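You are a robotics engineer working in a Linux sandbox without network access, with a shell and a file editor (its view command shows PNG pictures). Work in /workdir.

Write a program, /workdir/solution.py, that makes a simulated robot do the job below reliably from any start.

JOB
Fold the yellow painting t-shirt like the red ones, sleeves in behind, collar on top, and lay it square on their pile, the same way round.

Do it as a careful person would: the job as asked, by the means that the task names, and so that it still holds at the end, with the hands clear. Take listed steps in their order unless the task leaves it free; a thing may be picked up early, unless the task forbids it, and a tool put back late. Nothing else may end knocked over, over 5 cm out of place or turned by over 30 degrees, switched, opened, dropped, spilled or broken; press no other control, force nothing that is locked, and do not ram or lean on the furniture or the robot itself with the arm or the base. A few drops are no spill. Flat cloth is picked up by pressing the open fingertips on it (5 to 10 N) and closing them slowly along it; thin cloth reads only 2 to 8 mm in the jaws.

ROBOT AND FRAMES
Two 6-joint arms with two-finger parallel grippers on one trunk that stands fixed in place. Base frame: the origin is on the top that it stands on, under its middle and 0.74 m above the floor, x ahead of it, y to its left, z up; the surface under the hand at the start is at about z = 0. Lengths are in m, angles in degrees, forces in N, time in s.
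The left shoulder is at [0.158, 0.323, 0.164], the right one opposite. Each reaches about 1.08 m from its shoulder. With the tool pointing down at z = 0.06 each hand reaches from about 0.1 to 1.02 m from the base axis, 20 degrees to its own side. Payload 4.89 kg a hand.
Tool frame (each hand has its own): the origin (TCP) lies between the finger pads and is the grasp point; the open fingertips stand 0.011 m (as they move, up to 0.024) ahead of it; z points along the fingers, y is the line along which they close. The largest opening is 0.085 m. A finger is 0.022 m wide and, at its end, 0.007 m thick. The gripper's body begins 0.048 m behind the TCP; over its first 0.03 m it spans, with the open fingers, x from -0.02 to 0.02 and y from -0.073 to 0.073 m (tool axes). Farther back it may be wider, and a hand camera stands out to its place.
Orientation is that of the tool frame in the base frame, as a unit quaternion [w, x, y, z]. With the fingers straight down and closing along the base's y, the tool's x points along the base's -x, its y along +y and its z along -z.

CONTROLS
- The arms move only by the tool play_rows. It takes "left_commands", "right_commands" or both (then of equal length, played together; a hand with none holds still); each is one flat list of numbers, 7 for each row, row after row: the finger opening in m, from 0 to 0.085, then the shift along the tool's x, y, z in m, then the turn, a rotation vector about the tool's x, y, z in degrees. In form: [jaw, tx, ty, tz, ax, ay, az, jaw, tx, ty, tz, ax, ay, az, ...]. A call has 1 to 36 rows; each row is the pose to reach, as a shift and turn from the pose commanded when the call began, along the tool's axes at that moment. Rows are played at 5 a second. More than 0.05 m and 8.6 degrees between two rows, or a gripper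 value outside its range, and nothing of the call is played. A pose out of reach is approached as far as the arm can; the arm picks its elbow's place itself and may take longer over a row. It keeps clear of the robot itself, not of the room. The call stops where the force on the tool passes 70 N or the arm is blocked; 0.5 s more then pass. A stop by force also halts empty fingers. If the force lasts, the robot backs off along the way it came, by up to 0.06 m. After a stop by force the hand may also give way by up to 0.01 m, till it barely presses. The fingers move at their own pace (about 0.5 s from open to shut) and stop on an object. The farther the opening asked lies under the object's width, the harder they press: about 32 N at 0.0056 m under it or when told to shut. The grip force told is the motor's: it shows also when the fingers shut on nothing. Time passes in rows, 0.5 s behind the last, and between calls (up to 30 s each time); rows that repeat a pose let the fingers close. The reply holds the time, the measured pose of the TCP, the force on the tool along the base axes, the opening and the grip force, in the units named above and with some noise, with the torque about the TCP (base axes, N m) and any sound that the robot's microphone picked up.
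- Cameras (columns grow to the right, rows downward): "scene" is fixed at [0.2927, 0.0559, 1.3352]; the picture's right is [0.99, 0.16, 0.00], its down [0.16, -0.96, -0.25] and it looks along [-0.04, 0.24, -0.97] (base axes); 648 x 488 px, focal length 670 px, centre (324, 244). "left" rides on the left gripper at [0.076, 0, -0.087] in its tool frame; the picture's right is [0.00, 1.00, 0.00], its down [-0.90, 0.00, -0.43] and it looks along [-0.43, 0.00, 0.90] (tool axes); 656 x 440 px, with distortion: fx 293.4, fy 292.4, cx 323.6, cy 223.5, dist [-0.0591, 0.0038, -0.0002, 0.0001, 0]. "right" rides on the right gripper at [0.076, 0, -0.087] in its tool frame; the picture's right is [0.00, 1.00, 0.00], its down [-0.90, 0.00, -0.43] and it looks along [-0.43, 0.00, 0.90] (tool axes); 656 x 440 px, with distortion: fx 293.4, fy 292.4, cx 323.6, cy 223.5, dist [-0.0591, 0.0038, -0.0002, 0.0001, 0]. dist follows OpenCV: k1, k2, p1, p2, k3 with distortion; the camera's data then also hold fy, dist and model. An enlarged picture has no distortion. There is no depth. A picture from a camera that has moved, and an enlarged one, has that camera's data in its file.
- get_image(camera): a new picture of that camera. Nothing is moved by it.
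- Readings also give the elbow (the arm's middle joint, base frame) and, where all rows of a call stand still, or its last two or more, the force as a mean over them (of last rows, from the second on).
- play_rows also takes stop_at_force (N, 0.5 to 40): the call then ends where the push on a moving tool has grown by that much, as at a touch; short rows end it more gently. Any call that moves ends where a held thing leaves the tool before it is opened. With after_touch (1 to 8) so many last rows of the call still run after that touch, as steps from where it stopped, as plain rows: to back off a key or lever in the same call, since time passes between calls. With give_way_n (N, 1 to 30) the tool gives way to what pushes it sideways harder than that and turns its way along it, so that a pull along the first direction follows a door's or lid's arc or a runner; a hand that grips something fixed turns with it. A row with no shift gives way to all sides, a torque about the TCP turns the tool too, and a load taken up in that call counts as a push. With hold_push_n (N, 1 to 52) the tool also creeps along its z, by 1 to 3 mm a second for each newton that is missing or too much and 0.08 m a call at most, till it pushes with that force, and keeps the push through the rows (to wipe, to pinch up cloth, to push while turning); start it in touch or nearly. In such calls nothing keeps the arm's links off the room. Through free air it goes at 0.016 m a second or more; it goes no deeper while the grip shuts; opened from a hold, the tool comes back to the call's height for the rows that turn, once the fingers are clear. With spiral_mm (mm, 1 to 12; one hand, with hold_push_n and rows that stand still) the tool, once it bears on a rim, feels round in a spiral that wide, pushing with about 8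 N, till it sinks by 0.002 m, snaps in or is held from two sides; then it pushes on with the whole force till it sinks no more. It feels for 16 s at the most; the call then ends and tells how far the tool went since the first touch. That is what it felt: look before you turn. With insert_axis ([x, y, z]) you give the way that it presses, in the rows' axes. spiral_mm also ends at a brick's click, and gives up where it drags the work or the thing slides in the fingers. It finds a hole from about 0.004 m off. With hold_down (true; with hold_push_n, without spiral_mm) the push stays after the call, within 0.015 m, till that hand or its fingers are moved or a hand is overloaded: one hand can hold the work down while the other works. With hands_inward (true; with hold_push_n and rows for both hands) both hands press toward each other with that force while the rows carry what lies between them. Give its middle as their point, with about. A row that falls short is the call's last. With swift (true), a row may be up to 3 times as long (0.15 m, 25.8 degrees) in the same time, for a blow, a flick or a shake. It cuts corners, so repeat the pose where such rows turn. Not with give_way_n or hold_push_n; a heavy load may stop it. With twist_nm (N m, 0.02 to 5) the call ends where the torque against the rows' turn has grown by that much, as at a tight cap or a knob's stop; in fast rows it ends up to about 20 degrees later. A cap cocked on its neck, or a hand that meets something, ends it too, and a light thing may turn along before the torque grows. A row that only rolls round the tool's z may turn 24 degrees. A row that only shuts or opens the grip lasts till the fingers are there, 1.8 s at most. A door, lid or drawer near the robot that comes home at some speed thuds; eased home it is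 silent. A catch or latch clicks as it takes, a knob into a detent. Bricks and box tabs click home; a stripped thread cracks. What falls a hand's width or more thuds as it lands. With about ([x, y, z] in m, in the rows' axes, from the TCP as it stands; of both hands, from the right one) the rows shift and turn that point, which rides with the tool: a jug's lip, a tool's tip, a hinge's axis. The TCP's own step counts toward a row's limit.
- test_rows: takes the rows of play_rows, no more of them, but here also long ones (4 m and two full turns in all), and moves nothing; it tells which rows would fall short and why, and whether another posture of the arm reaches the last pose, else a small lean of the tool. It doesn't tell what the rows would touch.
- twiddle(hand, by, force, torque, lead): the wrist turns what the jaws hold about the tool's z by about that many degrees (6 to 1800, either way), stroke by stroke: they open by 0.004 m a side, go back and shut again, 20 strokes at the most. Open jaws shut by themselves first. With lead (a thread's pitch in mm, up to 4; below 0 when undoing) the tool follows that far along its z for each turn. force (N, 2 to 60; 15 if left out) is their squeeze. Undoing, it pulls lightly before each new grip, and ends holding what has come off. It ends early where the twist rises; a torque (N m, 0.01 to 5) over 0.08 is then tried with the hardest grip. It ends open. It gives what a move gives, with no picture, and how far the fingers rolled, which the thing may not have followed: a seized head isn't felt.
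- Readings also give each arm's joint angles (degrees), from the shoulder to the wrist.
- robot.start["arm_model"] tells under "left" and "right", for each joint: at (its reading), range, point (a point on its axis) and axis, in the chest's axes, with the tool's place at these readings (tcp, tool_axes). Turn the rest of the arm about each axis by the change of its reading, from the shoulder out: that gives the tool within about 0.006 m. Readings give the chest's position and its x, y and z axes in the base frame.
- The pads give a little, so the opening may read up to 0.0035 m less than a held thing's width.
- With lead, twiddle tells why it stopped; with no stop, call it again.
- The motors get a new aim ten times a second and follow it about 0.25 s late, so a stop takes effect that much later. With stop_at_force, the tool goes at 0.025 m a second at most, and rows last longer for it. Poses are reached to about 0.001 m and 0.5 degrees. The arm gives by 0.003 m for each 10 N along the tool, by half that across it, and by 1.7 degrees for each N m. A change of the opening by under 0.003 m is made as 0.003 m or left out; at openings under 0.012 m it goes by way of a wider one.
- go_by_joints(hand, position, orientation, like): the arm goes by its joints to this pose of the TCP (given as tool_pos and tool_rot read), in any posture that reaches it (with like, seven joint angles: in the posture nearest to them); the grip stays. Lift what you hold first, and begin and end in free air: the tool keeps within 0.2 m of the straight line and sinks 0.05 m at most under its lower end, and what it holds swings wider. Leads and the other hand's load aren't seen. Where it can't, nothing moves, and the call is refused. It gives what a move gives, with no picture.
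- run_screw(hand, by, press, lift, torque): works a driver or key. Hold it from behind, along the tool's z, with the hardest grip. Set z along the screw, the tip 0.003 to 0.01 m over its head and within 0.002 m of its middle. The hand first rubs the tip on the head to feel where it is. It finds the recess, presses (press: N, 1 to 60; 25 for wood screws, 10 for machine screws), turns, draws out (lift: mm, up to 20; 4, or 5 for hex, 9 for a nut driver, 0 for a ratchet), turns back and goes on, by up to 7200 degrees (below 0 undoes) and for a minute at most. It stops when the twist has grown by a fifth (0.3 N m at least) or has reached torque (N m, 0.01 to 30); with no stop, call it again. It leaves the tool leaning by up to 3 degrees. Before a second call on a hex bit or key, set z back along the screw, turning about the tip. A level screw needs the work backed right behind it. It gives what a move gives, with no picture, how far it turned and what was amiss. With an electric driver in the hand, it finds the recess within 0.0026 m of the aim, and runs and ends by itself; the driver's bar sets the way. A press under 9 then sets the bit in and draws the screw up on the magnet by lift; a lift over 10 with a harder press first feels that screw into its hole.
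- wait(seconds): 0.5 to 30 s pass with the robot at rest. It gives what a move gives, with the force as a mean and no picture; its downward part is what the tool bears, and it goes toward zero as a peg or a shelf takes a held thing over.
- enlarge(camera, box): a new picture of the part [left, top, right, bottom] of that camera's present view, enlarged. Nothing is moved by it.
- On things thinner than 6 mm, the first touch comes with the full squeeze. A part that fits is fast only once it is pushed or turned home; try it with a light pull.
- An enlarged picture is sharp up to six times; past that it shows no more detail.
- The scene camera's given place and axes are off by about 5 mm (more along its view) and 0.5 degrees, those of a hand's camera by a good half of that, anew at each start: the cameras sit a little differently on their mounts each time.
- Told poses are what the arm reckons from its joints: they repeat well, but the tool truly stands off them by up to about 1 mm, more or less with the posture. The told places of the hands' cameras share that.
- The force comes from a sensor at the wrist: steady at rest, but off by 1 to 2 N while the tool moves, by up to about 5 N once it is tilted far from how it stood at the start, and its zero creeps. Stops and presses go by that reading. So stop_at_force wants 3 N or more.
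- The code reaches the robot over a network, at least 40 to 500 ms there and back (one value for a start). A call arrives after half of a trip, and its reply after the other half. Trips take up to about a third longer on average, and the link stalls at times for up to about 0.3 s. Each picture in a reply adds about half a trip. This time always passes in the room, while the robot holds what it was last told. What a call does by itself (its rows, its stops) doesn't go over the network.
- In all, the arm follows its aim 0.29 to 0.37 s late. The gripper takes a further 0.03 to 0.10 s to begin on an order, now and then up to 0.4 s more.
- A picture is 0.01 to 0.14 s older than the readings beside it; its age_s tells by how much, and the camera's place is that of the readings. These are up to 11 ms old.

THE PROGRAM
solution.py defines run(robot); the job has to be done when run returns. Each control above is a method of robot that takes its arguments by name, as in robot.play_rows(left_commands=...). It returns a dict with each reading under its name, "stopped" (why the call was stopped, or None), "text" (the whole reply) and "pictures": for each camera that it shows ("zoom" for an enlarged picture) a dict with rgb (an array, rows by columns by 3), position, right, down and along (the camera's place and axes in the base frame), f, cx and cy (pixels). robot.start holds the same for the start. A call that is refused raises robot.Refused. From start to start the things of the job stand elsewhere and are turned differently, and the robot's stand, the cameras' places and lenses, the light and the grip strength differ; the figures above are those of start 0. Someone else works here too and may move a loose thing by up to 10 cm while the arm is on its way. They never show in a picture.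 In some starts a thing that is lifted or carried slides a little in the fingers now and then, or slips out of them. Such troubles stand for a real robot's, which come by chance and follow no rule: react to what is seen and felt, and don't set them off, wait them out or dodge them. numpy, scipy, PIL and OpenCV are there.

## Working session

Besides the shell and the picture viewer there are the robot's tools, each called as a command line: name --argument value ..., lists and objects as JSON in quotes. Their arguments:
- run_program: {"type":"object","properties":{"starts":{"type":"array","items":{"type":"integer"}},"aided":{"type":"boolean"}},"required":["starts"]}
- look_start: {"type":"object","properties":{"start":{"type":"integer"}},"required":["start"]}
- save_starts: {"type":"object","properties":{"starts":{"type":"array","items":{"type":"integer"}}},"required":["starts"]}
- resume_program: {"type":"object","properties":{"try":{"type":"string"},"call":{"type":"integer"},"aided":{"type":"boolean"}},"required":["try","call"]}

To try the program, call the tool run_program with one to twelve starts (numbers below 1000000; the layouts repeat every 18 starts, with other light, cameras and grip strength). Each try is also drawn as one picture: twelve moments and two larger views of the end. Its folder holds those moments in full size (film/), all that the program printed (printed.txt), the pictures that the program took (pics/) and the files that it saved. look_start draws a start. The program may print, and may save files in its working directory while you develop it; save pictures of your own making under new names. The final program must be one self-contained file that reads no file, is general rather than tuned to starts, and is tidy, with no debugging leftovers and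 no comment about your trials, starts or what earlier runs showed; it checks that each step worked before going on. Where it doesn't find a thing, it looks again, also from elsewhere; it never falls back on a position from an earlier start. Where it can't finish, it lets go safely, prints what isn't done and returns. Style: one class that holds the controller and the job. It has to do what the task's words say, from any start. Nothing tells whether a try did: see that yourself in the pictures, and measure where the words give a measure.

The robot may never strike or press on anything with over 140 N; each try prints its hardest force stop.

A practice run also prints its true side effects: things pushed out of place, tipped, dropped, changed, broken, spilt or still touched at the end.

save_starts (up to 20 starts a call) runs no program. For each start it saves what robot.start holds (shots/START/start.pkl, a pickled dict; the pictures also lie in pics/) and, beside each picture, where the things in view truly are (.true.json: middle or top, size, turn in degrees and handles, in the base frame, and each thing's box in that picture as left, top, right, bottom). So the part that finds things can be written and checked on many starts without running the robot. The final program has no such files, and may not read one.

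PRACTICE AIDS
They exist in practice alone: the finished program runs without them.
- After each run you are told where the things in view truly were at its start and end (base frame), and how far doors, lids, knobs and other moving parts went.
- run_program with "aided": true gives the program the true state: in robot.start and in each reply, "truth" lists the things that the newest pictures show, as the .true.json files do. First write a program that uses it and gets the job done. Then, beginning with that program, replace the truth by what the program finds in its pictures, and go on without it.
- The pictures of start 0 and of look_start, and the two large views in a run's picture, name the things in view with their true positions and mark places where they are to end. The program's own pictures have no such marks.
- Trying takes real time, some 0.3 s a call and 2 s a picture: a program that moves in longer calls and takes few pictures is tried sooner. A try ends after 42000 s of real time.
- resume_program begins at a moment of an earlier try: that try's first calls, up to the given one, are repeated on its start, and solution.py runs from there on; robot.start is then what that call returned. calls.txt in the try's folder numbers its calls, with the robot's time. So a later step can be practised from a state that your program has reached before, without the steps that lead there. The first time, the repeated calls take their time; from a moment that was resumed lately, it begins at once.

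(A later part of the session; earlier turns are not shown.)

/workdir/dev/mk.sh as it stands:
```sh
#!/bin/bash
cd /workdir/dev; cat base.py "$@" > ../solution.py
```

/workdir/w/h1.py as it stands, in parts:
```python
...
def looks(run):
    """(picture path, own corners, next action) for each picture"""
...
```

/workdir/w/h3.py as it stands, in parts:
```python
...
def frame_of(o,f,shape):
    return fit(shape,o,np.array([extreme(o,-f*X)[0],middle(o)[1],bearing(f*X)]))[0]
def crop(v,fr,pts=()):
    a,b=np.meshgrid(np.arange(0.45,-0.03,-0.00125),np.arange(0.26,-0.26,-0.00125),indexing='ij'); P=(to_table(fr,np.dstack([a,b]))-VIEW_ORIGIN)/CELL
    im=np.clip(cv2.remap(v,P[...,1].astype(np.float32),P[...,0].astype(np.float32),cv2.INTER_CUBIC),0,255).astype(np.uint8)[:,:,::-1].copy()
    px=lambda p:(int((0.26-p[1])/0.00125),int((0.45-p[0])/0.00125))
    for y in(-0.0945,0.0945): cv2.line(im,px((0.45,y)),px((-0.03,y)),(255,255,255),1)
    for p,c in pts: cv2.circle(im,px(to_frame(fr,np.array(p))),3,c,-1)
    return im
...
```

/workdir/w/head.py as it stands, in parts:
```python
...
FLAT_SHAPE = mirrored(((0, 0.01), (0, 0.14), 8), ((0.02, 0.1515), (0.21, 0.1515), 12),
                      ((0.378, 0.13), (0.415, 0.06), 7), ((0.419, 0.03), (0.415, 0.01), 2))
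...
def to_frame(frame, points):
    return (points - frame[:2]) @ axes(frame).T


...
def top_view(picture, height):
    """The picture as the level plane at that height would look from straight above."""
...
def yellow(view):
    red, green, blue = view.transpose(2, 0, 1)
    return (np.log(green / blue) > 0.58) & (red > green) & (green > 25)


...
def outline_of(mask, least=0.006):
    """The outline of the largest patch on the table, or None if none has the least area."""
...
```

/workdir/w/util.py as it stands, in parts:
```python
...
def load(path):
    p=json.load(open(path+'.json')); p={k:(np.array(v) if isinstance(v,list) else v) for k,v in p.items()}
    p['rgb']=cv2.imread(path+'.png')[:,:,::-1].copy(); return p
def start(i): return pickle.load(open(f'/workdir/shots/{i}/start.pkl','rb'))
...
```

```bash
cd /workdir/w && cat pile.py shim.py x4.py mk.sh; ls; ls ../ | head -30
```

```text
    # The pile

    @staticmethod
    def track(start, goal, count):
        """The frames along the arc that carries the start frame into the goal frame."""
        turn = nearest_turn(goal[2] - start[2], 0)
        shares = np.linspace(0, 1, count)
        spin = 1j * np.radians(turn + 1e-3)
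        path = complex(*(goal - start)[:2]) * np.expm1(spin * shares) / np.expm1(spin)
        return start + np.c_[path.real, path.imag, turn * shares]

    def clearance(self, pile):
        """How far a pile in that frame keeps off the arms' bases, the shirt and the table's end."""
        x, y = to_table(pile, [*itertools.product(*np.linspace(-0.5, 0.5, 5) * [[LENGTH], [WIDTH]])]).T
        bases = min(np.hypot(x - arm["base"][0], y - arm["base"][1]).min() for arm in self.arms)
        return min(bases - 0.11, np.abs(y).min() - 0.17, self.edge - (0.012 if self.facing > 0 else 0.05) - x.max())

    def pushes(self, start, goal):
        """Routes on which open fingers, low against one face of the pile, steer it to the goal."""
        frames = self.track(start, goal, 9)
        step = to_frame(start, self.track(start, goal, 200)[1, :2])
        face = 90 * round(bearing(step) / 90)
        skew = np.radians(bearing(step) - face)
        bend = np.radians(frames[-1, 2] - frames[0, 2]) / (199 * np.linalg.norm(step) + 1e-6)
        if abs(skew) > 0.42 or abs(bend) > 2.5:
            return
        clear = [self.clearance(frame) + 0.003 for frame in frames]
        if min(clear) < min(0, clear[0] - 0.003, clear[-1] - 0.003):
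            return
        depth = (WIDTH if face % 180 else LENGTH) / 2
        contact = -depth * np.tan(skew) - 0.0064 * bend / np.cos(skew)
        contact -= np.clip(contact, -0.025, 0.025)

        def pushing(hand, turn, frame, back, height):
            ahead = frame[2] + face
            place = frame[:2] - (depth + back) * heading(ahead) + contact * heading(ahead + 90)
            yaw = easy_yaw(hand, start[2] + face + turn) + frame[2] - start[2]
            return pose(place, height, yaw, -22 * heading(ahead), OPEN)

        near = LEFT if start[1] + goal[1] > 0 else RIGHT
        for hand, turn in itertools.product((near, 1 - near), (180, 0)):
            route = [pushing(hand, turn, start, 0.036, 0.088), pushing(hand, turn, start, 0.031, 0),
                     *(pushing(hand, turn, frame, 0.001, -0.004) for frame in frames),
                     pushing(hand, turn, frames[-1], 0.031, 0), pushing(hand, turn, frames[-1], 0.041, 0.088)]
            yield from self.alone(hand, route)

    def can_slide(self, start, goal):
        return any(map(self.within_reach, self.pushes(start, goal)))

    def places_for(self, pile):
        """Frames to which the pile might be slid, none farther aside than it, the nearest first."""
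        frames = [np.array([x, pile[1] - np.sign(pile[1]) * inward, pile[2] + turn]) for x in np.arange(0.32, 0.54, 0.03)
                  for inward in np.arange(0, 0.37, 0.04) for turn in range(-36, 37, 12)]
        return sorted((frame for frame in frames if self.clearance(frame) > 0),
                      key=lambda frame: np.linalg.norm((frame - pile) * [1, 1, 0.004]))

    def first_leg(self, start, goal):
        """Where to slide the pile first to get it to the goal in two pushes at most, or None."""
        if self.can_slide(start, goal):
            return goal
        return next((halt for halt in self.places_for(goal) if np.linalg.norm((halt - start)[:2]) > 0.04
                     and self.can_slide(halt, goal) and self.can_slide(start, halt)), None)

    def slide(self, goal):
        route = self.reach(self.pushes(self.pile, goal))
        if not route:
            raise RuntimeError("the arms find no way to slide the pile")
        self.play(route[1:2])
        self.play(route[2:-2], 0.02)
        self.play(route[-2:])
        self.pile = goal

    def layings(self, pile, span, margin):
        """Routes on which two hands, the span apart, hang the folded shirt over the collar end of
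        the pile and lay it along it, with at least the margin of room. A style of leaning is the
        pitch of both hands, and how far the nearer and the farther one lean apart."""
        onward, across = axes(pile) * [[1], [self.facing]]
        near = LEFT if pile[1] > 0 else RIGHT

        def step(along, height, style):
            pitch, splays = style[0], {near: style[1], 1 - near: style[2]}
            return {hand: pose(pile[:2] + (along - LENGTH / 2) * onward + SIDE[hand] * span / 2 * across,
                               PILE_HEIGHT + height, easy_yaw(hand, bearing(-SIDE[hand] * across)),
                               pitch * onward + splays[hand] * SIDE[hand] * across) for hand in HANDS}

        def fits(along, height, style):
            cloth = np.array([[[*to_table(pile, (share * along - LENGTH / 2, aside)),
                                PILE_HEIGHT + 0.015 + share * height, 0.03]
                               for share in np.linspace(0, 1, 6) for aside in np.linspace(-0.08, 0.08, 5)]])
            return self.room(np.array([list(step(along, height, style).values())]), cloth) >= margin

        def styles(pitches, *places):
            every = (np.array([pitch, *splays]) for splays in ((5, 5), (-5, 20), (-18, 38)) for pitch in pitches)
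            return list(itertools.islice((s for s in every if all(fits(*place, s) for place in places)), 3))

        lasts = styles((10, 0, 25, -10, 45), (0.203, 0.016), (0.253, 0.066))
        firsts = lasts and styles((20, 35, 0, 50, -20, -35), (0, 0.235), (0.005, 0.19))
        for first, last in itertools.product(firsts, lasts):
            route = [step(along, height, first + share * (last - first)) for along, height, share in (
                (0, 0.235, 0), (0.005, 0.19, 0), (0.1, 0.1, 0.45), (0.185, 0.035, 0.9), (0.203, 0.016, 1))]
            beside = {hand: shifted(p, 0.05 * X - 0.12 * SIDE[near] * Y, 0.015) for hand, p in route[0].items()}
            route = [beside, *route, *self.stroke(route[-1], onward)]
            if self.within_reach(route):
                yield route

    def fetch_pile(self):
        """Slide the pile to where both hands can work over it. True once it stands there."""
        self.find_pile(self.pile[:2])
        if any(self.layings(self.pile, 0.14, 0.005)):
            return True
        home = self.pile if self.home is None else self.home
        goals = [goal for goal in self.places_for(self.pile)
                 if self.can_slide(self.pile, goal) and any(self.layings(goal, 0.14, 0.012))]
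        goal = next(itertools.chain((goal for goal in goals if self.can_slide(goal, home)),
                                    (goal for goal in goals if self.first_leg(goal, home) is not None)), None)
        if goal is None:
            raise RuntimeError("the pile stands where two hands cannot lay the shirt on it")
        self.home = home
        self.slide(goal)
        return False

    def return_pile(self):
        """Slide the pile back toward where it stood. True once it is there."""
        if self.home is None:
            return True
        if self.stacked:
            self.pile = self.top_shirt()[2]
        else:
            self.find_pile(self.pile[:2])
        if np.linalg.norm((self.pile - self.home)[:2]) < 0.025 and abs(nearest_turn(self.pile[2] - self.home[2], 0)) < 12:
            return True
        goal = self.first_leg(self.pile, self.home)
        if goal is None:
            raise RuntimeError("the arms find no way to slide the pile back")
        self.slide(goal)
        return False

    def pile_moved(self):
        """Whether a hand's camera shows red well outside the place where the pile was last seen."""
        outlines = [outline_of(red(top_view(self.picture(name), 0.025)), 0.002) for name in NAME]
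        return any(overhang(outline, self.pile).max() > 0.02 for outline in outlines if outline is not None)

    def stack(self):
        """Lift the folded shirt by its fold and lay it, turned over, on the pile."""
        if not self.fetch_pile():
            return False
        outline = self.find_shirt(0.17, 0.012)[1]
        frame, gaps = fit(PILE_SHAPE, outline, np.array([*middle(outline), bearing(-self.facing * X)]))
        excess = overhang(outline, frame).sum(axis=0) + [0.008, 0.003]
        if gaps.mean() > 0.014 or np.abs(excess).max() > 0.024 or sticking_out(outline) > 0.015:
            raise RuntimeError("the shirt is not folded neatly")
        frame = np.array([*to_table(frame, (LENGTH / 2, 0)), frame[2] + 180])
        inward = axes(frame)[0]

        def routes():
            for splay in (0, 8, 16):
                grips = self.edge_grips(frame, outline, 0.047, splay)
                lift = [{hand: shifted(grip, by * inward, rise, lean * inward, 0) for hand, grip in grips.items()}
                        for by, rise, lean in ((0.03, 0.07, 0), (0.1, 0.16, 0), (0.14, 0.29, 20))]
                for laying in self.layings(self.pile, np.linalg.norm((grips[LEFT] - grips[RIGHT])[:2]), 0):
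                    yield [grips, *lift, *laying]

        route = self.take(routes(), outline, inward, "carry the shirt to the pile")
        if not route:
            return False
        self.play([*route[:5], *[route[4]] * 3])
        if self.pile_moved():
            back = {hand: shifted(lifted, -0.02 * inward, -0.05) for hand, lifted in route[0].items()}
            self.play([*route[3::-1], back])
            self.release(self.stroke(back, -inward))
            return False
        self.play(route[5:9], 0.025)
        self.release(route[9:])
        return True

    def top_shirt(self):
        """The view, the outline and the frame of the yellow shirt on the pile."""
        self.shirt = self.pile[:2]
        view, outline = self.find_shirt(0.17, PILE_HEIGHT + 0.012)
        return view, outline, fit(PILE_SHAPE, outline, np.array([*middle(outline), self.pile[2]]))[0]

    def check_stack(self):
        """Make sure that the shirt lies face up and square on the pile."""
        view, outline, _ = self.top_shirt()
        sides, with_pile = (overhang(o, self.pile) for o in (outline, outline_of(yellow(view) | red(view))))
        if np.abs([*sides, sides.sum(axis=0), *with_pile]).max() > 0.024 or not painted(view, outline):
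            raise RuntimeError("the shirt does not lie square on the pile")
        self.stacked = True
        return True

    # The job

    def survey(self):
        """Find the pile and the shirt. The collars on the pile point to the wall."""
        scene = self.picture("scene")
        pile, shirt = (outline_of(colour(top_view(scene, 0.03)), 0.003) for colour in (red, yellow))
        self.shirt = WORK_SPOT if shirt is None else middle(shirt)
        self.find_pile(WORK_SPOT if pile is None else middle(pile))
        self.facing = 1 if heading(self.pile[2])[0] > 0 else -1
        return True

    def put_down(self):
        """After a mishap, lay what a hand still holds out on the table, and open both hands."""
        held = [hand for hand in self.holding if self.has_cloth(hand)]
        self.lies = "askew" if self.lies in ("by the hem", "askew") else "heaped"
        self.holding = set(held[:1])
        for hand in self.holding:
            self.play([{1 - hand: shifted(self.at[1 - hand], jaw=0.045)}] * 3)
            routes = (route for turn in (0, 180) for route in self.alone(hand, self.trailing(hand, self.at[hand, 3], turn)))
            route = self.reach(routes)
            if route:
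                return self.lay_out(route)
        return self.let_go()

    def clear_hands(self):
        return self.reach([{LEFT: left, RIGHT: right}] for left, right in zip(*map(self.parking_places, HANDS)))

    def carry_out(self, steps, moves):
        """Repeat each step till it reports success; after a mishap begin again with the first.
        True if all steps were done within so many moves."""
        done, mishap = 0, False
        for _ in range(moves):
            try:
                if mishap:
                    self.put_down()
                mishap = False
                done += bool(steps[done]())
            except RuntimeError as trouble:
                print(f"Starting over: {trouble}.")
                done, mishap = 0, True
            if done == len(steps):
                return True
        return False

    def do_job(self):
        if self.carry_out([self.survey], 3):
            self.carry_out([self.open_out, lambda: self.fold_side(1), lambda: self.fold_side(-1), self.fold_up,
                            self.stack, self.check_stack], MOVES)
        if not self.stacked:
            print("Not done: the yellow shirt does not lie folded on the pile.")
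        if not self.carry_out([self.return_pile], 5):
            print("Not done: the pile is not back in its place.")
        self.carry_out([self.clear_hands], 2)


# ---------------------------------------------------------------- development only
import pickle, time, traceback
np.set_printoptions(suppress=True, precision=3, linewidth=200)
class Spy:
    def __init__(s, robot):
        s.r = robot; s.Refused = robot.Refused; s.start = dict(robot.start); s.t0 = time.time(); s.t = s.start['t']; s.truth = s.start.get('truth'); s.n = 0; s.seen = {}
        if 'arm_model' not in s.start: s.start['arm_model'] = pickle.load(open('/workdir/shots/0/start.pkl', 'rb'))['arm_model']
    def log(s, *a): print('[%5.1f|%4.0f|%3d]' % (s.t, time.time() - s.t0, s.n), *a, flush=True, file=open('log.txt', 'a'))
    def once(s, key, text):
        if s.seen.get(key) != text: s.log('   ', key, text)
        s.seen[key] = text
    def show(s):
        for t in s.truth or []:
            if 'paint' in t['name']: s.once('own', f"{t['own_corners']} neck {t['neck']} open {t['lies_open']} top {t['top_z']}")
            if 'red t' in t['name']: s.once('red%d' % (t['centre'][2] > 0.02), f"{t['centre']} {t['yaw'] - 90}")
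    def __getattr__(s, name):
        def call(**k):
            r = getattr(s.r, name)(**k); s.n += 1; s.t = r.get('t', s.t); s.truth = r.get('truth', s.truth)
            if name == 'play_rows':
                n = len(next(iter(k.values()))) // 7
                s.log('rows', n, *[f"{h[0]}{np.round(r[h+'_tool_pos'],3)} F{r[h+'_wrist_force']} w{r[h+'_width']}" for h in NAME if h + '_commands' in k], (r['stopped'] or '')[:150], ' '.join(l[:150] for l in r['text'].split('\n') if 'short' in l or 'sound' in l))
            elif name == 'test_rows':
                if 'short' in r['text']: s.log('test', r['text'][:130].replace('\n', ' '))
            else:
                s.log(name, k.get('camera', ''))
                if name == 'get_image': s.show()
            return r
        return call
def spied(robot):
    spy = Spy(robot); s = ShirtFolder(spy)
    def wrap(name, result=True):
        f = getattr(s, name)
        def g(*a, **k):
            if not result: spy.log('>>', name, s.lies)
            if name == 'check_stack': spy.log('   pile', s.pile)
            try: r = f(*a, **k)
            except RuntimeError as e: spy.log('!!', name, e); raise
            if result: spy.log('<<', name, r if name != 'find_pile' else s.pile)
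            return r
        setattr(s, name, g)
    for n in 'open_out trail spread lay_by_hem fold_side fold_up fetch_pile slide stack check_stack return_pile put_down'.split(): wrap(n, False)
    for n in 'pile_moved still_there pinch stretch shirt_frame find_pile'.split(): wrap(n)
    return spy, s
def run(robot):
    spy,s=spied(robot); s.do_job()
#!/bin/bash
cd /workdir/w; cat head.py <(echo; echo) motion.py motion2.py see.py cloth.py pile.py shim.py $1 > ../solution.py; python3 -m py_compile ../solution.py
cloth.py
d1.py
d2.py
d3.py
d4.py
d5.py
dbg.py
h1.py
h2.py
h3.py
h4.py
h5.py
head.py
heap.npy
lg.sh
m.py
mk.sh
mm.py
mock.py
motion.py
motion2.py
necks.pkl
old
p1.py
pile.py
see.py
shim.py
sq.py
t1.py
t2.py
t3.py
t4.py
t5.py
t6.py
t7.py
t8.py
tv.py
tw.py
util.py
why.py
x1.py
x2.py
x3.py
x4.py
__pycache__
dev
pics
runs
shots
solution.py
start0
w
```

```bash
cd /workdir/w && ls ../runs | tail -14; cat lg.sh; ./lg.sh 023 19 | cut -c1-1500 | head -40; grep -n "test" ../runs/023_start19/log.txt | head -12 | cut -c1-220
```

```text
021_start4
021_start7
022_start0
022_start1
022_start11
022_start14
022_start3
022_start5
023_start18
023_start19
023_start38
023_start41
023_start61
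023_start71
#!/bin/bash
# lg.sh run start : one line per action
grep -E ">>|!!|<< (stretch|pinch F|still_there F|shirt_frame None)|test|stopped|sound" /workdir/runs/$1_start$2/log.txt | grep -v open_out | sed -E 's/\[ *([0-9]+)\.[0-9]\| *([0-9]+)\| *([0-9]+)\] /\3:/; s/>> //; s/(stretch 0\....)[0-9]*/\1/; s/ (heaped|trailed|spread twice|spread|by the hem|bunched)$//; s/<< //' | cut -c1-${3:-150} | tr '\n' ';'; echo; tail -1 /workdir/runs/$1_start$2/log.txt | cut -c1-18
10:trail;22:spread;34:stretch 0.445;39:spread;49:stretch 0.413;54:lay_by_hem;63:stretch 0.284;68:fold_side;72:test left hand would fall short: row 4, 5, 6, 7, 8, 9, 10, 11, 12, 13, 14, 15, 16, 17, 18 (row 4: joint 6 at its end (1 is at the shoul;73:test left hand would fall short: row 4, 5, 6, 7, 8, 9, 10, 11, 12, 13, 14, 15, 16, 17, 18, 19, 20, 21 (row 4: joint 6 at its end (1 is ;74:test left hand would fall short: row 4, 5, 6, 7, 8, 9, 10, 11, 12, 13, 14, 15, 16, 17, 18 (row 4: joint 6 at its end (1 is at the shoul;75:test left hand would fall short: row 4, 5, 6, 7, 8, 9, 10, 11, 12, 13, 14, 15, 16, 17, 18, 19, 20, 21 (row 4: joint 6 at its end (1 is ;76:test left hand would fall short: row 4, 5, 6, 7, 8, 9, 10, 11, 12, 13, 14, 15, 16, 17, 18 (row 4: joint 6 at its end (1 is at the shoul;77:test left hand would fall short: row 4, 5, 6, 7, 8, 9, 10, 11, 12, 13, 14, 15, 16, 17, 18, 19, 20, 21 (row 4: joint 6 at its end (1 is ;78:test left hand would fall short: row 4, 5, 6, 7, 8, 9, 10, 11, 12, 13, 14, 15, 16, 17, 18 (row 4: joint 6 at its end (1 is at the shoul;79:test left hand would fall short: row 4, 5, 6, 7, 8, 9, 10, 11, 12, 13, 14, 15, 16, 17, 18, 19, 20, 21 (row 4: joint 6 at its end (1 is ;80:test left hand would fall short: row 4, 5, 6, 7, 8, 9, 10, 11, 12, 13, 14, 15, 16, 17, 18 (row 4: joint 6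 at its end (1 is at the shoul;81:test left hand would fall short: row 4, 5, 6, 7, 8, 9, 10, 11, 12, 13, 14, 15, 16, 17, 18, 19, 20, 21 (row 4: joint 6 at its end (1 is ;82:
[431.9|5466|213] r
91:[133.4|1640| 72] test left hand would fall short: row 4, 5, 6, 7, 8, 9, 10, 11, 12, 13, 14, 15, 16, 17, 18 (row 4: joint 6 at its end (1 is at the shoul
92:[133.4|1641| 73] test left hand would fall short: row 4, 5, 6, 7, 8, 9, 10, 11, 12, 13, 14, 15, 16, 17, 18, 19, 20, 21 (row 4: joint 6 at its end (1 is 
93:[133.4|1641| 74] test left hand would fall short: row 4, 5, 6, 7, 8, 9, 10, 11, 12, 13, 14, 15, 16, 17, 18 (row 4: joint 6 at its end (1 is at the shoul
94:[133.4|1642| 75] test left hand would fall short: row 4, 5, 6, 7, 8, 9, 10, 11, 12, 13, 14, 15, 16, 17, 18, 19, 20, 21 (row 4: joint 6 at its end (1 is 
95:[133.4|1642| 76] test left hand would fall short: row 4, 5, 6, 7, 8, 9, 10, 11, 12, 13, 14, 15, 16, 17, 18 (row 4: joint 6 at its end (1 is at the shoul
96:[133.4|1642| 77] test left hand would fall short: row 4, 5, 6, 7, 8, 9, 10, 11, 12, 13, 14, 15, 16, 17, 18, 19, 20, 21 (row 4: joint 6 at its end (1 is 
97:[133.4|1643| 78] test left hand would fall short: row 4, 5, 6, 7, 8, 9, 10, 11, 12, 13, 14, 15, 16, 17, 18 (row 4: joint 6 at its end (1 is at the shoul
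98:[133.4|1643| 79] test left hand would fall short: row 4, 5, 6, 7, 8, 9, 10, 11, 12, 13, 14, 15, 16, 17, 18, 19, 20, 21 (row 4: joint 6 at its end (1 is 
99:[133.4|1643| 80] test left hand would fall short: row 4, 5, 6, 7, 8, 9, 10, 11, 12, 13, 14, 15, 16, 17, 18 (row 4: joint 6 at its end (1 is at the shoul
100:[133.4|1644| 81] test left hand would fall short: row 4, 5, 6, 7, 8, 9, 10, 11, 12, 13, 14, 15, 16, 17, 18, 19, 20, 21 (row 4: joint 6 at its end (1 is 
101:[133.4|1644| 82] test left hand would fall short: row 4, 5, 6, 7, 8, 9, 10, 11, 12, 13, 14, 15, 16, 17, 18 (row 4: joint 6 at its end (1 is at the shoul
102:[133.4|1645| 83] test left hand would fall short: row 4, 5, 6, 7, 8, 9, 10, 11, 12, 13, 14, 15, 16, 17, 18, 19, 20, 21 (row 4: joint 6 at its end (1 is 
```

```bash
cd /workdir/w && cat h1.py h3.py sq.py util.py | head -120; cat mock.py | head -80
```

```text
import sys,runpy,re,glob,ast; from util import *
G=runpy.run_path('/workdir/solution.py'); globals().update({k:v for k,v in G.items() if k[0]!='_'})
def looks(run):
    """(picture path, own corners, next action) for each picture"""
    L=open(run+'/log.txt').read().split('\n'); P=sorted(p[:-4] for p in glob.glob(run+'/pics/*.png') if '/000_' not in p); k=0; out=[]; own=None
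    for i,l in enumerate(L):
        if 'get_image' in l:
            m=re.search(r'own (\[\[.*\]\]) neck',L[i+1]); own=np.array(ast.literal_eval(m[1])) if m else own
            nxt=next((x for x in L[i+1:i+5] if '>>' in x or '<<' in x),'')
            out.append((P[k],own,nxt.split('] ',1)[-1])); k+=1
    return out
if __name__=='__main__':
  ims=[]
  for run in sorted(glob.glob('/workdir/runs/022_*')):
    for p,own,nxt in looks(run):
        if 'lay_by_hem' not in nxt: continue
        v=top_view(load(p),0.006); o=outline_of(yellow(v)); T=own[:2,:2][np.argsort(-own[:2,1])]
        print(p[14:].replace('/pics',''),*[(1000*(np.array([extreme(o,(1,k*s)) for s in SIDE])-T)*[[1,1],[1,-1]]).round().astype(int).tolist() for k in (0.6,1.2,2)],round(np.linalg.norm(T[0]-T[1]),3))
        im=np.clip(v,0,255).astype(np.uint8)[:,:,::-1].copy(); c=T.mean(0); im=cv2.resize(im,None,fx=2,fy=2,interpolation=cv2.INTER_CUBIC); px=lambda p:tuple(int(round(a)) for a in (2*(p-VIEW_ORIGIN)/CELL+0.5)[::-1])
        for t in T: cv2.circle(im,px(t),2,(255,0,0),-1)
        for s in SIDE: cv2.circle(im,px(extreme(o,(1,1.2*s))),2,(0,0,255),-1)
        ims.append(cv2.getRectSubPix(im,(380,130),px(c-[0.02,0]))[::-1,::-1])
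  while len(ims)%4: ims.append(0*ims[0])
  cv2.imwrite('/tmp/m.png',np.vstack([np.hstack(ims[i:i+4]) for i in range(0,len(ims),4)]))
# side folds: before/after with grips; usage h3.py run:start ...
from h1 import *
def frame_of(o,f,shape):
    return fit(shape,o,np.array([extreme(o,-f*X)[0],middle(o)[1],bearing(f*X)]))[0]
def crop(v,fr,pts=()):
    a,b=np.meshgrid(np.arange(0.45,-0.03,-0.00125),np.arange(0.26,-0.26,-0.00125),indexing='ij'); P=(to_table(fr,np.dstack([a,b]))-VIEW_ORIGIN)/CELL
    im=np.clip(cv2.remap(v,P[...,1].astype(np.float32),P[...,0].astype(np.float32),cv2.INTER_CUBIC),0,255).astype(np.uint8)[:,:,::-1].copy()
    px=lambda p:(int((0.26-p[1])/0.00125),int((0.45-p[0])/0.00125))
    for y in(-0.0945,0.0945): cv2.line(im,px((0.45,y)),px((-0.03,y)),(255,255,255),1)
    for p,c in pts: cv2.circle(im,px(to_frame(fr,np.array(p))),3,c,-1)
    return im
if __name__=='__main__':
  rows=[]
  for a in sys.argv[1:]:
    run='/workdir/runs/%s_start%s'%tuple(a.split(':')); f=-1 if int(a.split(':')[1])%18 in(3,7,11) else 1
    K=looks(run); L=open(run+'/log.txt').read().split('\n'); gi=[i for i,l in enumerate(L) if 'get_image' in l]; seq=[]
    for k,i in enumerate(gi):
        act=next((l for l in L[i::-1] if '>>' in l),''); act=act.split('>> ')[-1].split(' ')[0]
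        if act in('fold_side','fold_up','fetch_pile','stack') and 'still_there' not in K[k][2] and 'find_pile' not in K[k][2] and 'pile_moved' not in ''.join(L[i:i+6]):
            pts=[]; nxt=L[i:gi[k+2] if k+2<len(gi) else None]; j=next((n for n,l in enumerate(nxt) if 'pinch True' in l),None)
            if j is not None and act.startswith('fold'):
                for l,c in((nxt[j-1],(0,0,255)),(nxt[j+1],(255,0,0))): pts+=[(list(map(float,m.split()))[:2],c) for m in re.findall(r'[lr]\[([-0-9. ]+)\]',l)]
            seq.append((act,K[k][0],pts))
    ims=[]; fr=None
    for act,p,pts in seq[:4]:
        v=top_view(load(p),0.008); o=outline_of(yellow(v))
        if fr is None: fr=frame_of(o,f,FLAT_SHAPE)
        l=to_frame(fr,o); w=lambda x:[round(float(g(l[abs(l[:,0]-x)<0.01,1])),3) for g in(np.max,np.min)] if (abs(l[:,0]-x)<0.01).any() else None
        print(a,act,'x',l[:,0].min().round(3),l[:,0].max().round(3),'hem',w(0.03),'mid',w(0.2),'.3',w(0.3),'.36',w(0.36),[to_frame(fr,np.array(q)).round(3).tolist() for q,c in pts])
        ims.append(crop(v,fr,pts)); cv2.putText(ims[-1],a,(2,14),0,0.5,(255,0,255),1)
    if ims: rows.append(np.hstack(ims+[0*ims[0]]*(4-len(ims))))
  im=np.vstack(rows); cv2.imwrite('/tmp/m.png',im if len(rows)<4 else cv2.resize(im,None,fx=0.7,fy=0.7,interpolation=cv2.INTER_AREA))
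# sq.py cols run:start[:from[:to]] ... : the looks of a run, labelled by next action
from h1 import *
ims=[]; cols=int(sys.argv[1]); R=125
for a in sys.argv[2:]:
    a=a.split(':'); K=[k for k in looks('/workdir/runs/%s_start%s'%(a[0],a[1])) if 'still_there' not in k[2] and 'find_pile' not in k[2] and 'scene' not in k[0] and k[2]]
    K=K[int(a[2]) if len(a)>2 else 0:int(a[3]) if len(a)>3 else None]
    for p,own,nxt in K:
        v=top_view(load(p),0.006); o=outline_of(yellow(v)); im=np.clip(v,0,255).astype(np.uint8)[:,:,::-1].copy(); px=lambda p:tuple(int(round(a)) for a in ((p-VIEW_ORIGIN)/CELL)[::-1])
        if o is None: continue
        for q,c in zip(own[:,:2],[(255,0,0),(255,0,0),(0,0,255),(0,0,255)]): cv2.circle(im,px(q),2,c,-1)
        im=cv2.getRectSubPix(im,(2*R,2*R),px((o.min(0)+o.max(0))/2))[::-1,::-1].copy(); cv2.putText(im,'%s %s %s'%(a[1],p[-8:-5].strip('_') if 'left' in p else p[-9:-6],nxt[3:19]),(2,12),0,0.42,(255,0,255),1); ims.append(im)
    while len(ims)%cols: ims.append(0*ims[0])
im=np.vstack([np.hstack(ims[i:i+cols]) for i in range(0,len(ims),cols)]); s=min(1,1900/im.shape[1]); cv2.imwrite('/tmp/m.png',cv2.resize(im,None,fx=s,fy=s,interpolation=cv2.INTER_AREA))
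import json,cv2,numpy as np,pickle
def load(path):
    p=json.load(open(path+'.json')); p={k:(np.array(v) if isinstance(v,list) else v) for k,v in p.items()}
    p['rgb']=cv2.imread(path+'.png')[:,:,::-1].copy(); return p
def start(i): return pickle.load(open(f'/workdir/shots/{i}/start.pkl','rb'))
def truth(i):
    out={}
    for c in ('scene','left','right'):
        for t in json.load(open(f'/workdir/shots/{i}/pics/000_{c}.true.json'))['things'] or []:
            if 'paint' in t['name']: out['shirt']=t
            if 'red t' in t['name']: out['top' if t['centre'][2]>0.02 else 'low']=t
    return out
# kinematic stand-in: python3 mock.py start  (pictures are drawn from simple polygons)
import sys,os,runpy,copy; sys.path.insert(0,'/workdir/w')
from util import *
from scipy.spatial.transform import Rotation as Rot
class Refused(Exception): pass
class Mock:
    Refused=Refused
    def __init__(s,i,things):
        s.start=start(i); s.t=0; s.things=things; s.P={}; s.w={}
        for h in('left','right'): s.P[h]=np.array(s.start[h+'_tool_pos']),Rot.from_quat(np.roll(s.start[h+'_tool_rot'],-1)).as_matrix(); s.w[h]=0.085
    def rep(s):
        r={'stopped':None,'text':'','t':s.t}
        for h,(p,R) in s.P.items():
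            r[h+'_tool_pos']=np.round(p,4).tolist(); r[h+'_tool_rot']=np.roll(Rot.from_matrix(R).as_quat(),1).tolist(); r[h+'_wrist_force']=[0,0,7 if p[2]<0.028 else 0]; r[h+'_width']=round(max(0.005,s.w[h]),3)
        return r
    def play_rows(s,**k):
        for h in s.P:
            if h+'_commands' in k:
                rows=np.reshape(k[h+'_commands'],(-1,7)); p0,R0=s.P[h]; n=len(rows); assert n<=36
                for r in rows:
                    p,R=p0+R0@r[1:4],R0@Rot.from_rotvec(np.radians(r[4:])).as_matrix()
                    assert np.linalg.norm(p-s.P[h][0])<=0.05 and np.degrees(Rot.from_matrix(R.T@s.P[h][1]).magnitude())<=8.6 and 0<=r[0]<=0.085
                    s.P[h]=p,R; s.w[h]=r[0]
        s.t+=0.7+0.2*n; return s.rep()
    def get_image(s,camera):
        p,R=s.P[camera]; C=np.array([[0,1,0],[-0.9018,0,-0.4322],[-0.4322,0,0.9018]])@R.T
        pic=dict(position=p+R@[0.076,0,-0.087],right=C[0],down=C[1],along=C[2],f=293.,cx=328,cy=220); im=np.full((440,656,3),(200,170,135),np.uint8)
        v,u=np.indices((440,656)); ray=np.dstack([(u-327.5)/293,(v-219.5)/293,u*0+1.])@C; ray[...,2]=np.minimum(ray[...,2],-1e-3)
        for col,z,poly in (s.things() if callable(s.things) else s.things):
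            top=cv2.fillPoly(np.zeros((2000,1000),np.uint8),[np.round((poly+[0.1,1])*1000).astype(np.int32)],1)
            q=((pic['position']+ray*((z-pic['position'][2])/ray[...,2:]))[...,:2]+[0.1,1])*1000
            im[cv2.remap(top,np.clip(q,-5,3000).astype(np.float32),None,cv2.INTER_NEAREST)>0]=col
        pic['rgb']=im; return {'pictures':{camera:pic}}
    def enlarge(s,camera,box): return {'pictures':{'zoom':s.get_image(camera)['pictures'][camera]}}
    def test_rows(s,**k): return {'text':''}
def pile_polys(G,f):
    S=G['PILE_SHAPE']; n=len(S)//2; poly=np.vstack([S[:n],S[n:][::-1]]); a=np.radians(np.arange(-80,81,10))
    ring=np.vstack([np.c_[np.cos(a),np.sin(a)]*0.05,np.c_[np.cos(a),np.sin(a)][::-1]*0.047])+[-0.092,0]
    return [((190,80,80),0.034,G['to_table'](f,poly)),((150,60,60),0.034,G['to_table'](f,ring))]
```

```bash
cd /workdir/w && sed -n 78,90p ../runs/023_start19/log.txt | cut -c1-260; ls ../runs/023_start19; sed -n 66,76p ../runs/023_start19/calls.txt | cut -c1-600; python3 -c "
from util import *
m=start(1)['arm_model']
for h in m: print(h, m[h]['range'], m[h]['at'])
"; cat d3.py
```

```text
[120.6|1537| 63] rows 1 l[0.624 0.142 0.5  ] F[0.0, -0.9, -0.7] w0.0034 r[ 0.625 -0.142  0.5  ] F[-0.4, 1.1, -1.1] w0.0034  
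[120.6|1537| 63] << stretch 0.284
[124.9|1596| 64] rows 17 l[0.149 0.142 0.035] F[-0.4, -0.4, 0.9] w0.0034 r[ 0.15  -0.141  0.035] F[-0.2, 0.5, 0.3] w0.0034  
[127.4|1628| 65] rows 6 l[0.129 0.142 0.085] F[-0.3, 0.2, -0.7] w0.0403 r[ 0.13  -0.142  0.085] F[-0.8, 0.9, -0.9] w0.0407  
[127.4|1628| 65] >> open_out by the hem
[131.5|1637| 67] rows 15 l[0.392 0.    0.483] F[-0.5, -0.4, -1.2] w0.0847 r[ 0.42  -0.42   0.224] F[-0.9, 0.2, 0.8] w0.0407  
[131.5|1638| 68] get_image left
[131.5|1638| 68]     own [[0.128, -0.146, 0.019], [0.141, 0.141, 0.022], [0.474, 0.159, 0.015], [0.453, -0.242, 0.014]] neck [0.536, -0.011, -0.009] open 0.95 top 0.024
[131.5|1638| 68] << shirt_frame [ 0.121 -0.    -1.006]
[131.5|1638| 68] >> fold_side by the hem
[133.4|1639| 70] rows 2 l[ 0.385 -0.024  0.483] F[-0.2, 0.3, -1.0] w0.0847  
[133.4|1640| 71] get_image left
[133.4|1640| 71] << shirt_frame [ 0.121  0.002 -0.644]
calls.txt
film
film.png
log.txt
pics
printed.txt
solution.py
66 127.6 s test_rows
67 131.5 s play_rows
68 131.7 s get_image
69 132.1 s test_rows
70 133.4 s play_rows
71 133.6 s get_image
72 133.9 s test_rows
73 134.1 s test_rows
74 134.3 s test_rows
75 134.5 s test_rows
76 134.7 s test_rows
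left [[-170.0, 170.0], [-95.0, 112.0], [0.0, 0.0], [2.0, 164.0], [-66.0, 273.0], [-170.0, 170.0], [-175.0, 175.0]] [-27.21, -14.79, 0.0, 101.68, 86.97, 89.98, -27.22]
right [[-170.0, 170.0], [-95.0, 112.0], [0.0, 0.0], [2.0, 164.0], [-66.0, 273.0], [-170.0, 170.0], [-175.0, 175.0]] [42.64, 9.96, 0.0, 86.45, 96.56, 90.02, 42.66]
# dry run of the whole job with scripted cloth shapes
from mock import *; from why import *; import time,glob
G=runpy.run_path('/workdir/solution.py'); globals().update({k:v for k,v in G.items() if k[0]!='_'})
def fr(i):
    o=np.array(truth(i)['shirt']['own_corners'])[:,:2]; return np.array([*o[3],bearing(o[2]-o[3])])
def ol(f,z=0.006): return outline_of(yellow(top_view(load('/workdir/runs/'+f),z)))
HEAP=np.load('heap.npy'); YEL=(215,165,50)
TRAIL=ol('007_start0/pics/023_left')+[0.02,0.06]; DIAG=ol('009_start0/pics/040_left')+[0.015,0]; SLV=ol('009_start0/pics/060_left')+[0.045,0]
FLAT=ol('011_start0/pics/073_left'); STRIP=ol('015_start0/pics/096_left'); PACK=ol('015_start0/pics/108_left',0.012)
for i in map(int,sys.argv[1:] or range(18)):
    T=truth(i)['top']; W=dict(pile=np.array([*T['centre'][:2],T['yaw']-90]),poly=to_table(fr(i),HEAP),z=0.006)
    m=Mock(i,lambda:pile_polys(G,W['pile'])+[(YEL,W['z'],W['poly'])]); s=ShirtFolder(m); t=time.time(); out=[]
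    s.find_pile(W['pile'][:2]); f=s.facing; out.append('edge %.3f %d'%(s.edge,f)); s.shirt=middle(W['poly'])
    p=s.pinch
    def pinch(g,d): out.append(' '.join('%s%d/%d'%('LR'[h],g[h][3],np.hypot(*s.at[h,4:6])) for h in g)); return p(g,d)
    s.pinch=pinch; sl=s.slide
    def slide(g): out.append('slide %s'%g.round(2)); sl(g); W['pile']=g
    s.slide=slide
    rc=s.reach
    def reach(routes):
        routes=list(routes) if os.environ.get('V') else routes; r=rc(routes)
        if r is None and os.environ.get('V') and routes :
            for q in routes[:int(os.environ['V'])]:
                print('  route',whyroute(s,q))
                if s.within_reach(q):
                    for w in s.ways_to(q[0]): print('     way',why(s,s.rows(w,0.07,20)))
        return r
    s.reach=reach
    rot=lambda P,c:P if f>0 else np.array([2*c,0])-P
    try:
        s.open_out(); W['poly']=rot(TRAIL,0.34); s.open_out(); W['poly']=DIAG*[1,f]; s.lies='spread'; s.open_out(); W['poly']=SLV*[1,f]; s.open_out()
        dx=X*((max(0.15,s.edge-0.405)-0.145) if f>0 else 0); W['poly']=rot(FLAT,0.3825)+dx; assert s.open_out(),s.lies
        s.fold_side(1); P=W['poly'].copy(); P[:,1]=f*np.minimum(f*P[:,1],0.095); W['poly']=P; s.fold_side(-1); W['poly']=rot(STRIP,0.3825)+dx; s.fold_up(); W['poly']=rot(PACK,0.3825)+dx; W['z']=0.012
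        while not s.stack(): pass
        s.look(s.pile[:2],0.17)
        while not s.return_pile(): pass
        s.clear_hands()
    except RuntimeError as e: out.append('ERROR %s'%e)
    print(i,round(m.t),round(time.time()-t,1),' | '.join(out),flush=True)
```

```bash
cd /workdir/w && cat > g1.py <<'EOF'
# first flat lays: picture before the hem grip and after the lay
from h1 import *
from h3 import crop,frame_of
ims=[]
for a in sys.argv[1:]:
    run='/workdir/runs/%s_start%s'%tuple(a.split(':')); f=-1 if int(a.split(':')[1])%18 in(3,7,11) else 1
    K=looks(run); i=next(i for i,k in enumerate(K) if 'lay_by_hem' in k[2]); j=next(j for j in range(i+1,len(K)) if 'shirt_frame' in K[j][2] or 'trail' in K[j][2])
    p,own,_=K[j]; v=top_view(load(p),0.008); o=outline_of(yellow(v)); fr=frame_of(o,f,FLAT_SHAPE)
    im=crop(v,fr,[(q[:2],(255,0,0)) for q in own]); cv2.putText(im,a,(2,14),0,0.5,(255,0,255),1); ims.append(im)
    print(a,to_frame(fr,own[:,:2]).round(3).tolist(),own[:,2])
while len(ims)%4: ims.append(0*ims[0])
cv2.imwrite('/tmp/m.png',np.vstack([np.hstack(ims[i:i+4]) for i in range(0,len(ims),4)]))
EOF
python3 g1.py 022:0 022:1 022:5 022:14 022:3 022:11 023:18 023:19 023:38 023:41 023:71 023:61
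```

```text
022:0 [[0.011, -0.141], [0.042, 0.136], [0.335, 0.219], [0.344, -0.19]] [0.019 0.011 0.004 0.013]
022:1 [[0.006, -0.156], [0.061, 0.119], [0.348, 0.167], [0.327, -0.213]] [0.016 0.021 0.001 0.007]
022:5 [[0.011, -0.142], [0.031, 0.124], [0.362, 0.175], [0.349, -0.211]] [0.02  0.012 0.006 0.015]
022:14 [[0.048, -0.16], [0.036, 0.135], [0.326, 0.224], [0.335, -0.21]] [0.026 0.024 0.007 0.008]
022:3 [[-0.003, -0.159], [-0.0, 0.151], [0.301, 0.148], [0.289, -0.173]] [0.002 0.002 0.001 0.001]
022:11 [[0.006, -0.147], [0.005, 0.164], [0.323, 0.148], [0.313, -0.181]] [0.006 0.01  0.001 0.002]
023:18 [[0.024, -0.17], [0.029, 0.145], [0.297, 0.242], [0.317, -0.207]] [0.013 0.012 0.007 0.005]
023:19 [[0.007, -0.144], [0.017, 0.143], [0.35, 0.164], [0.333, -0.237]] [0.019 0.022 0.015 0.014]
023:38 [[0.049, -0.164], [0.049, 0.126], [0.297, 0.178], [0.336, -0.205]] [0.013 0.008 0.002 0.018]
023:41 [[-0.002, -0.152], [0.043, 0.137], [0.353, 0.185], [0.331, -0.22]] [0.014 0.019 0.003 0.01 ]
023:71 [[0.029, -0.146], [0.023, 0.129], [0.349, 0.15], [0.332, -0.221]] [0.016 0.015 0.013 0.013]
023:61 [[0.003, -0.159], [0.012, 0.162], [0.285, 0.164], [0.3, -0.183]] [0.002 0.002 0.001 0.001]
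```

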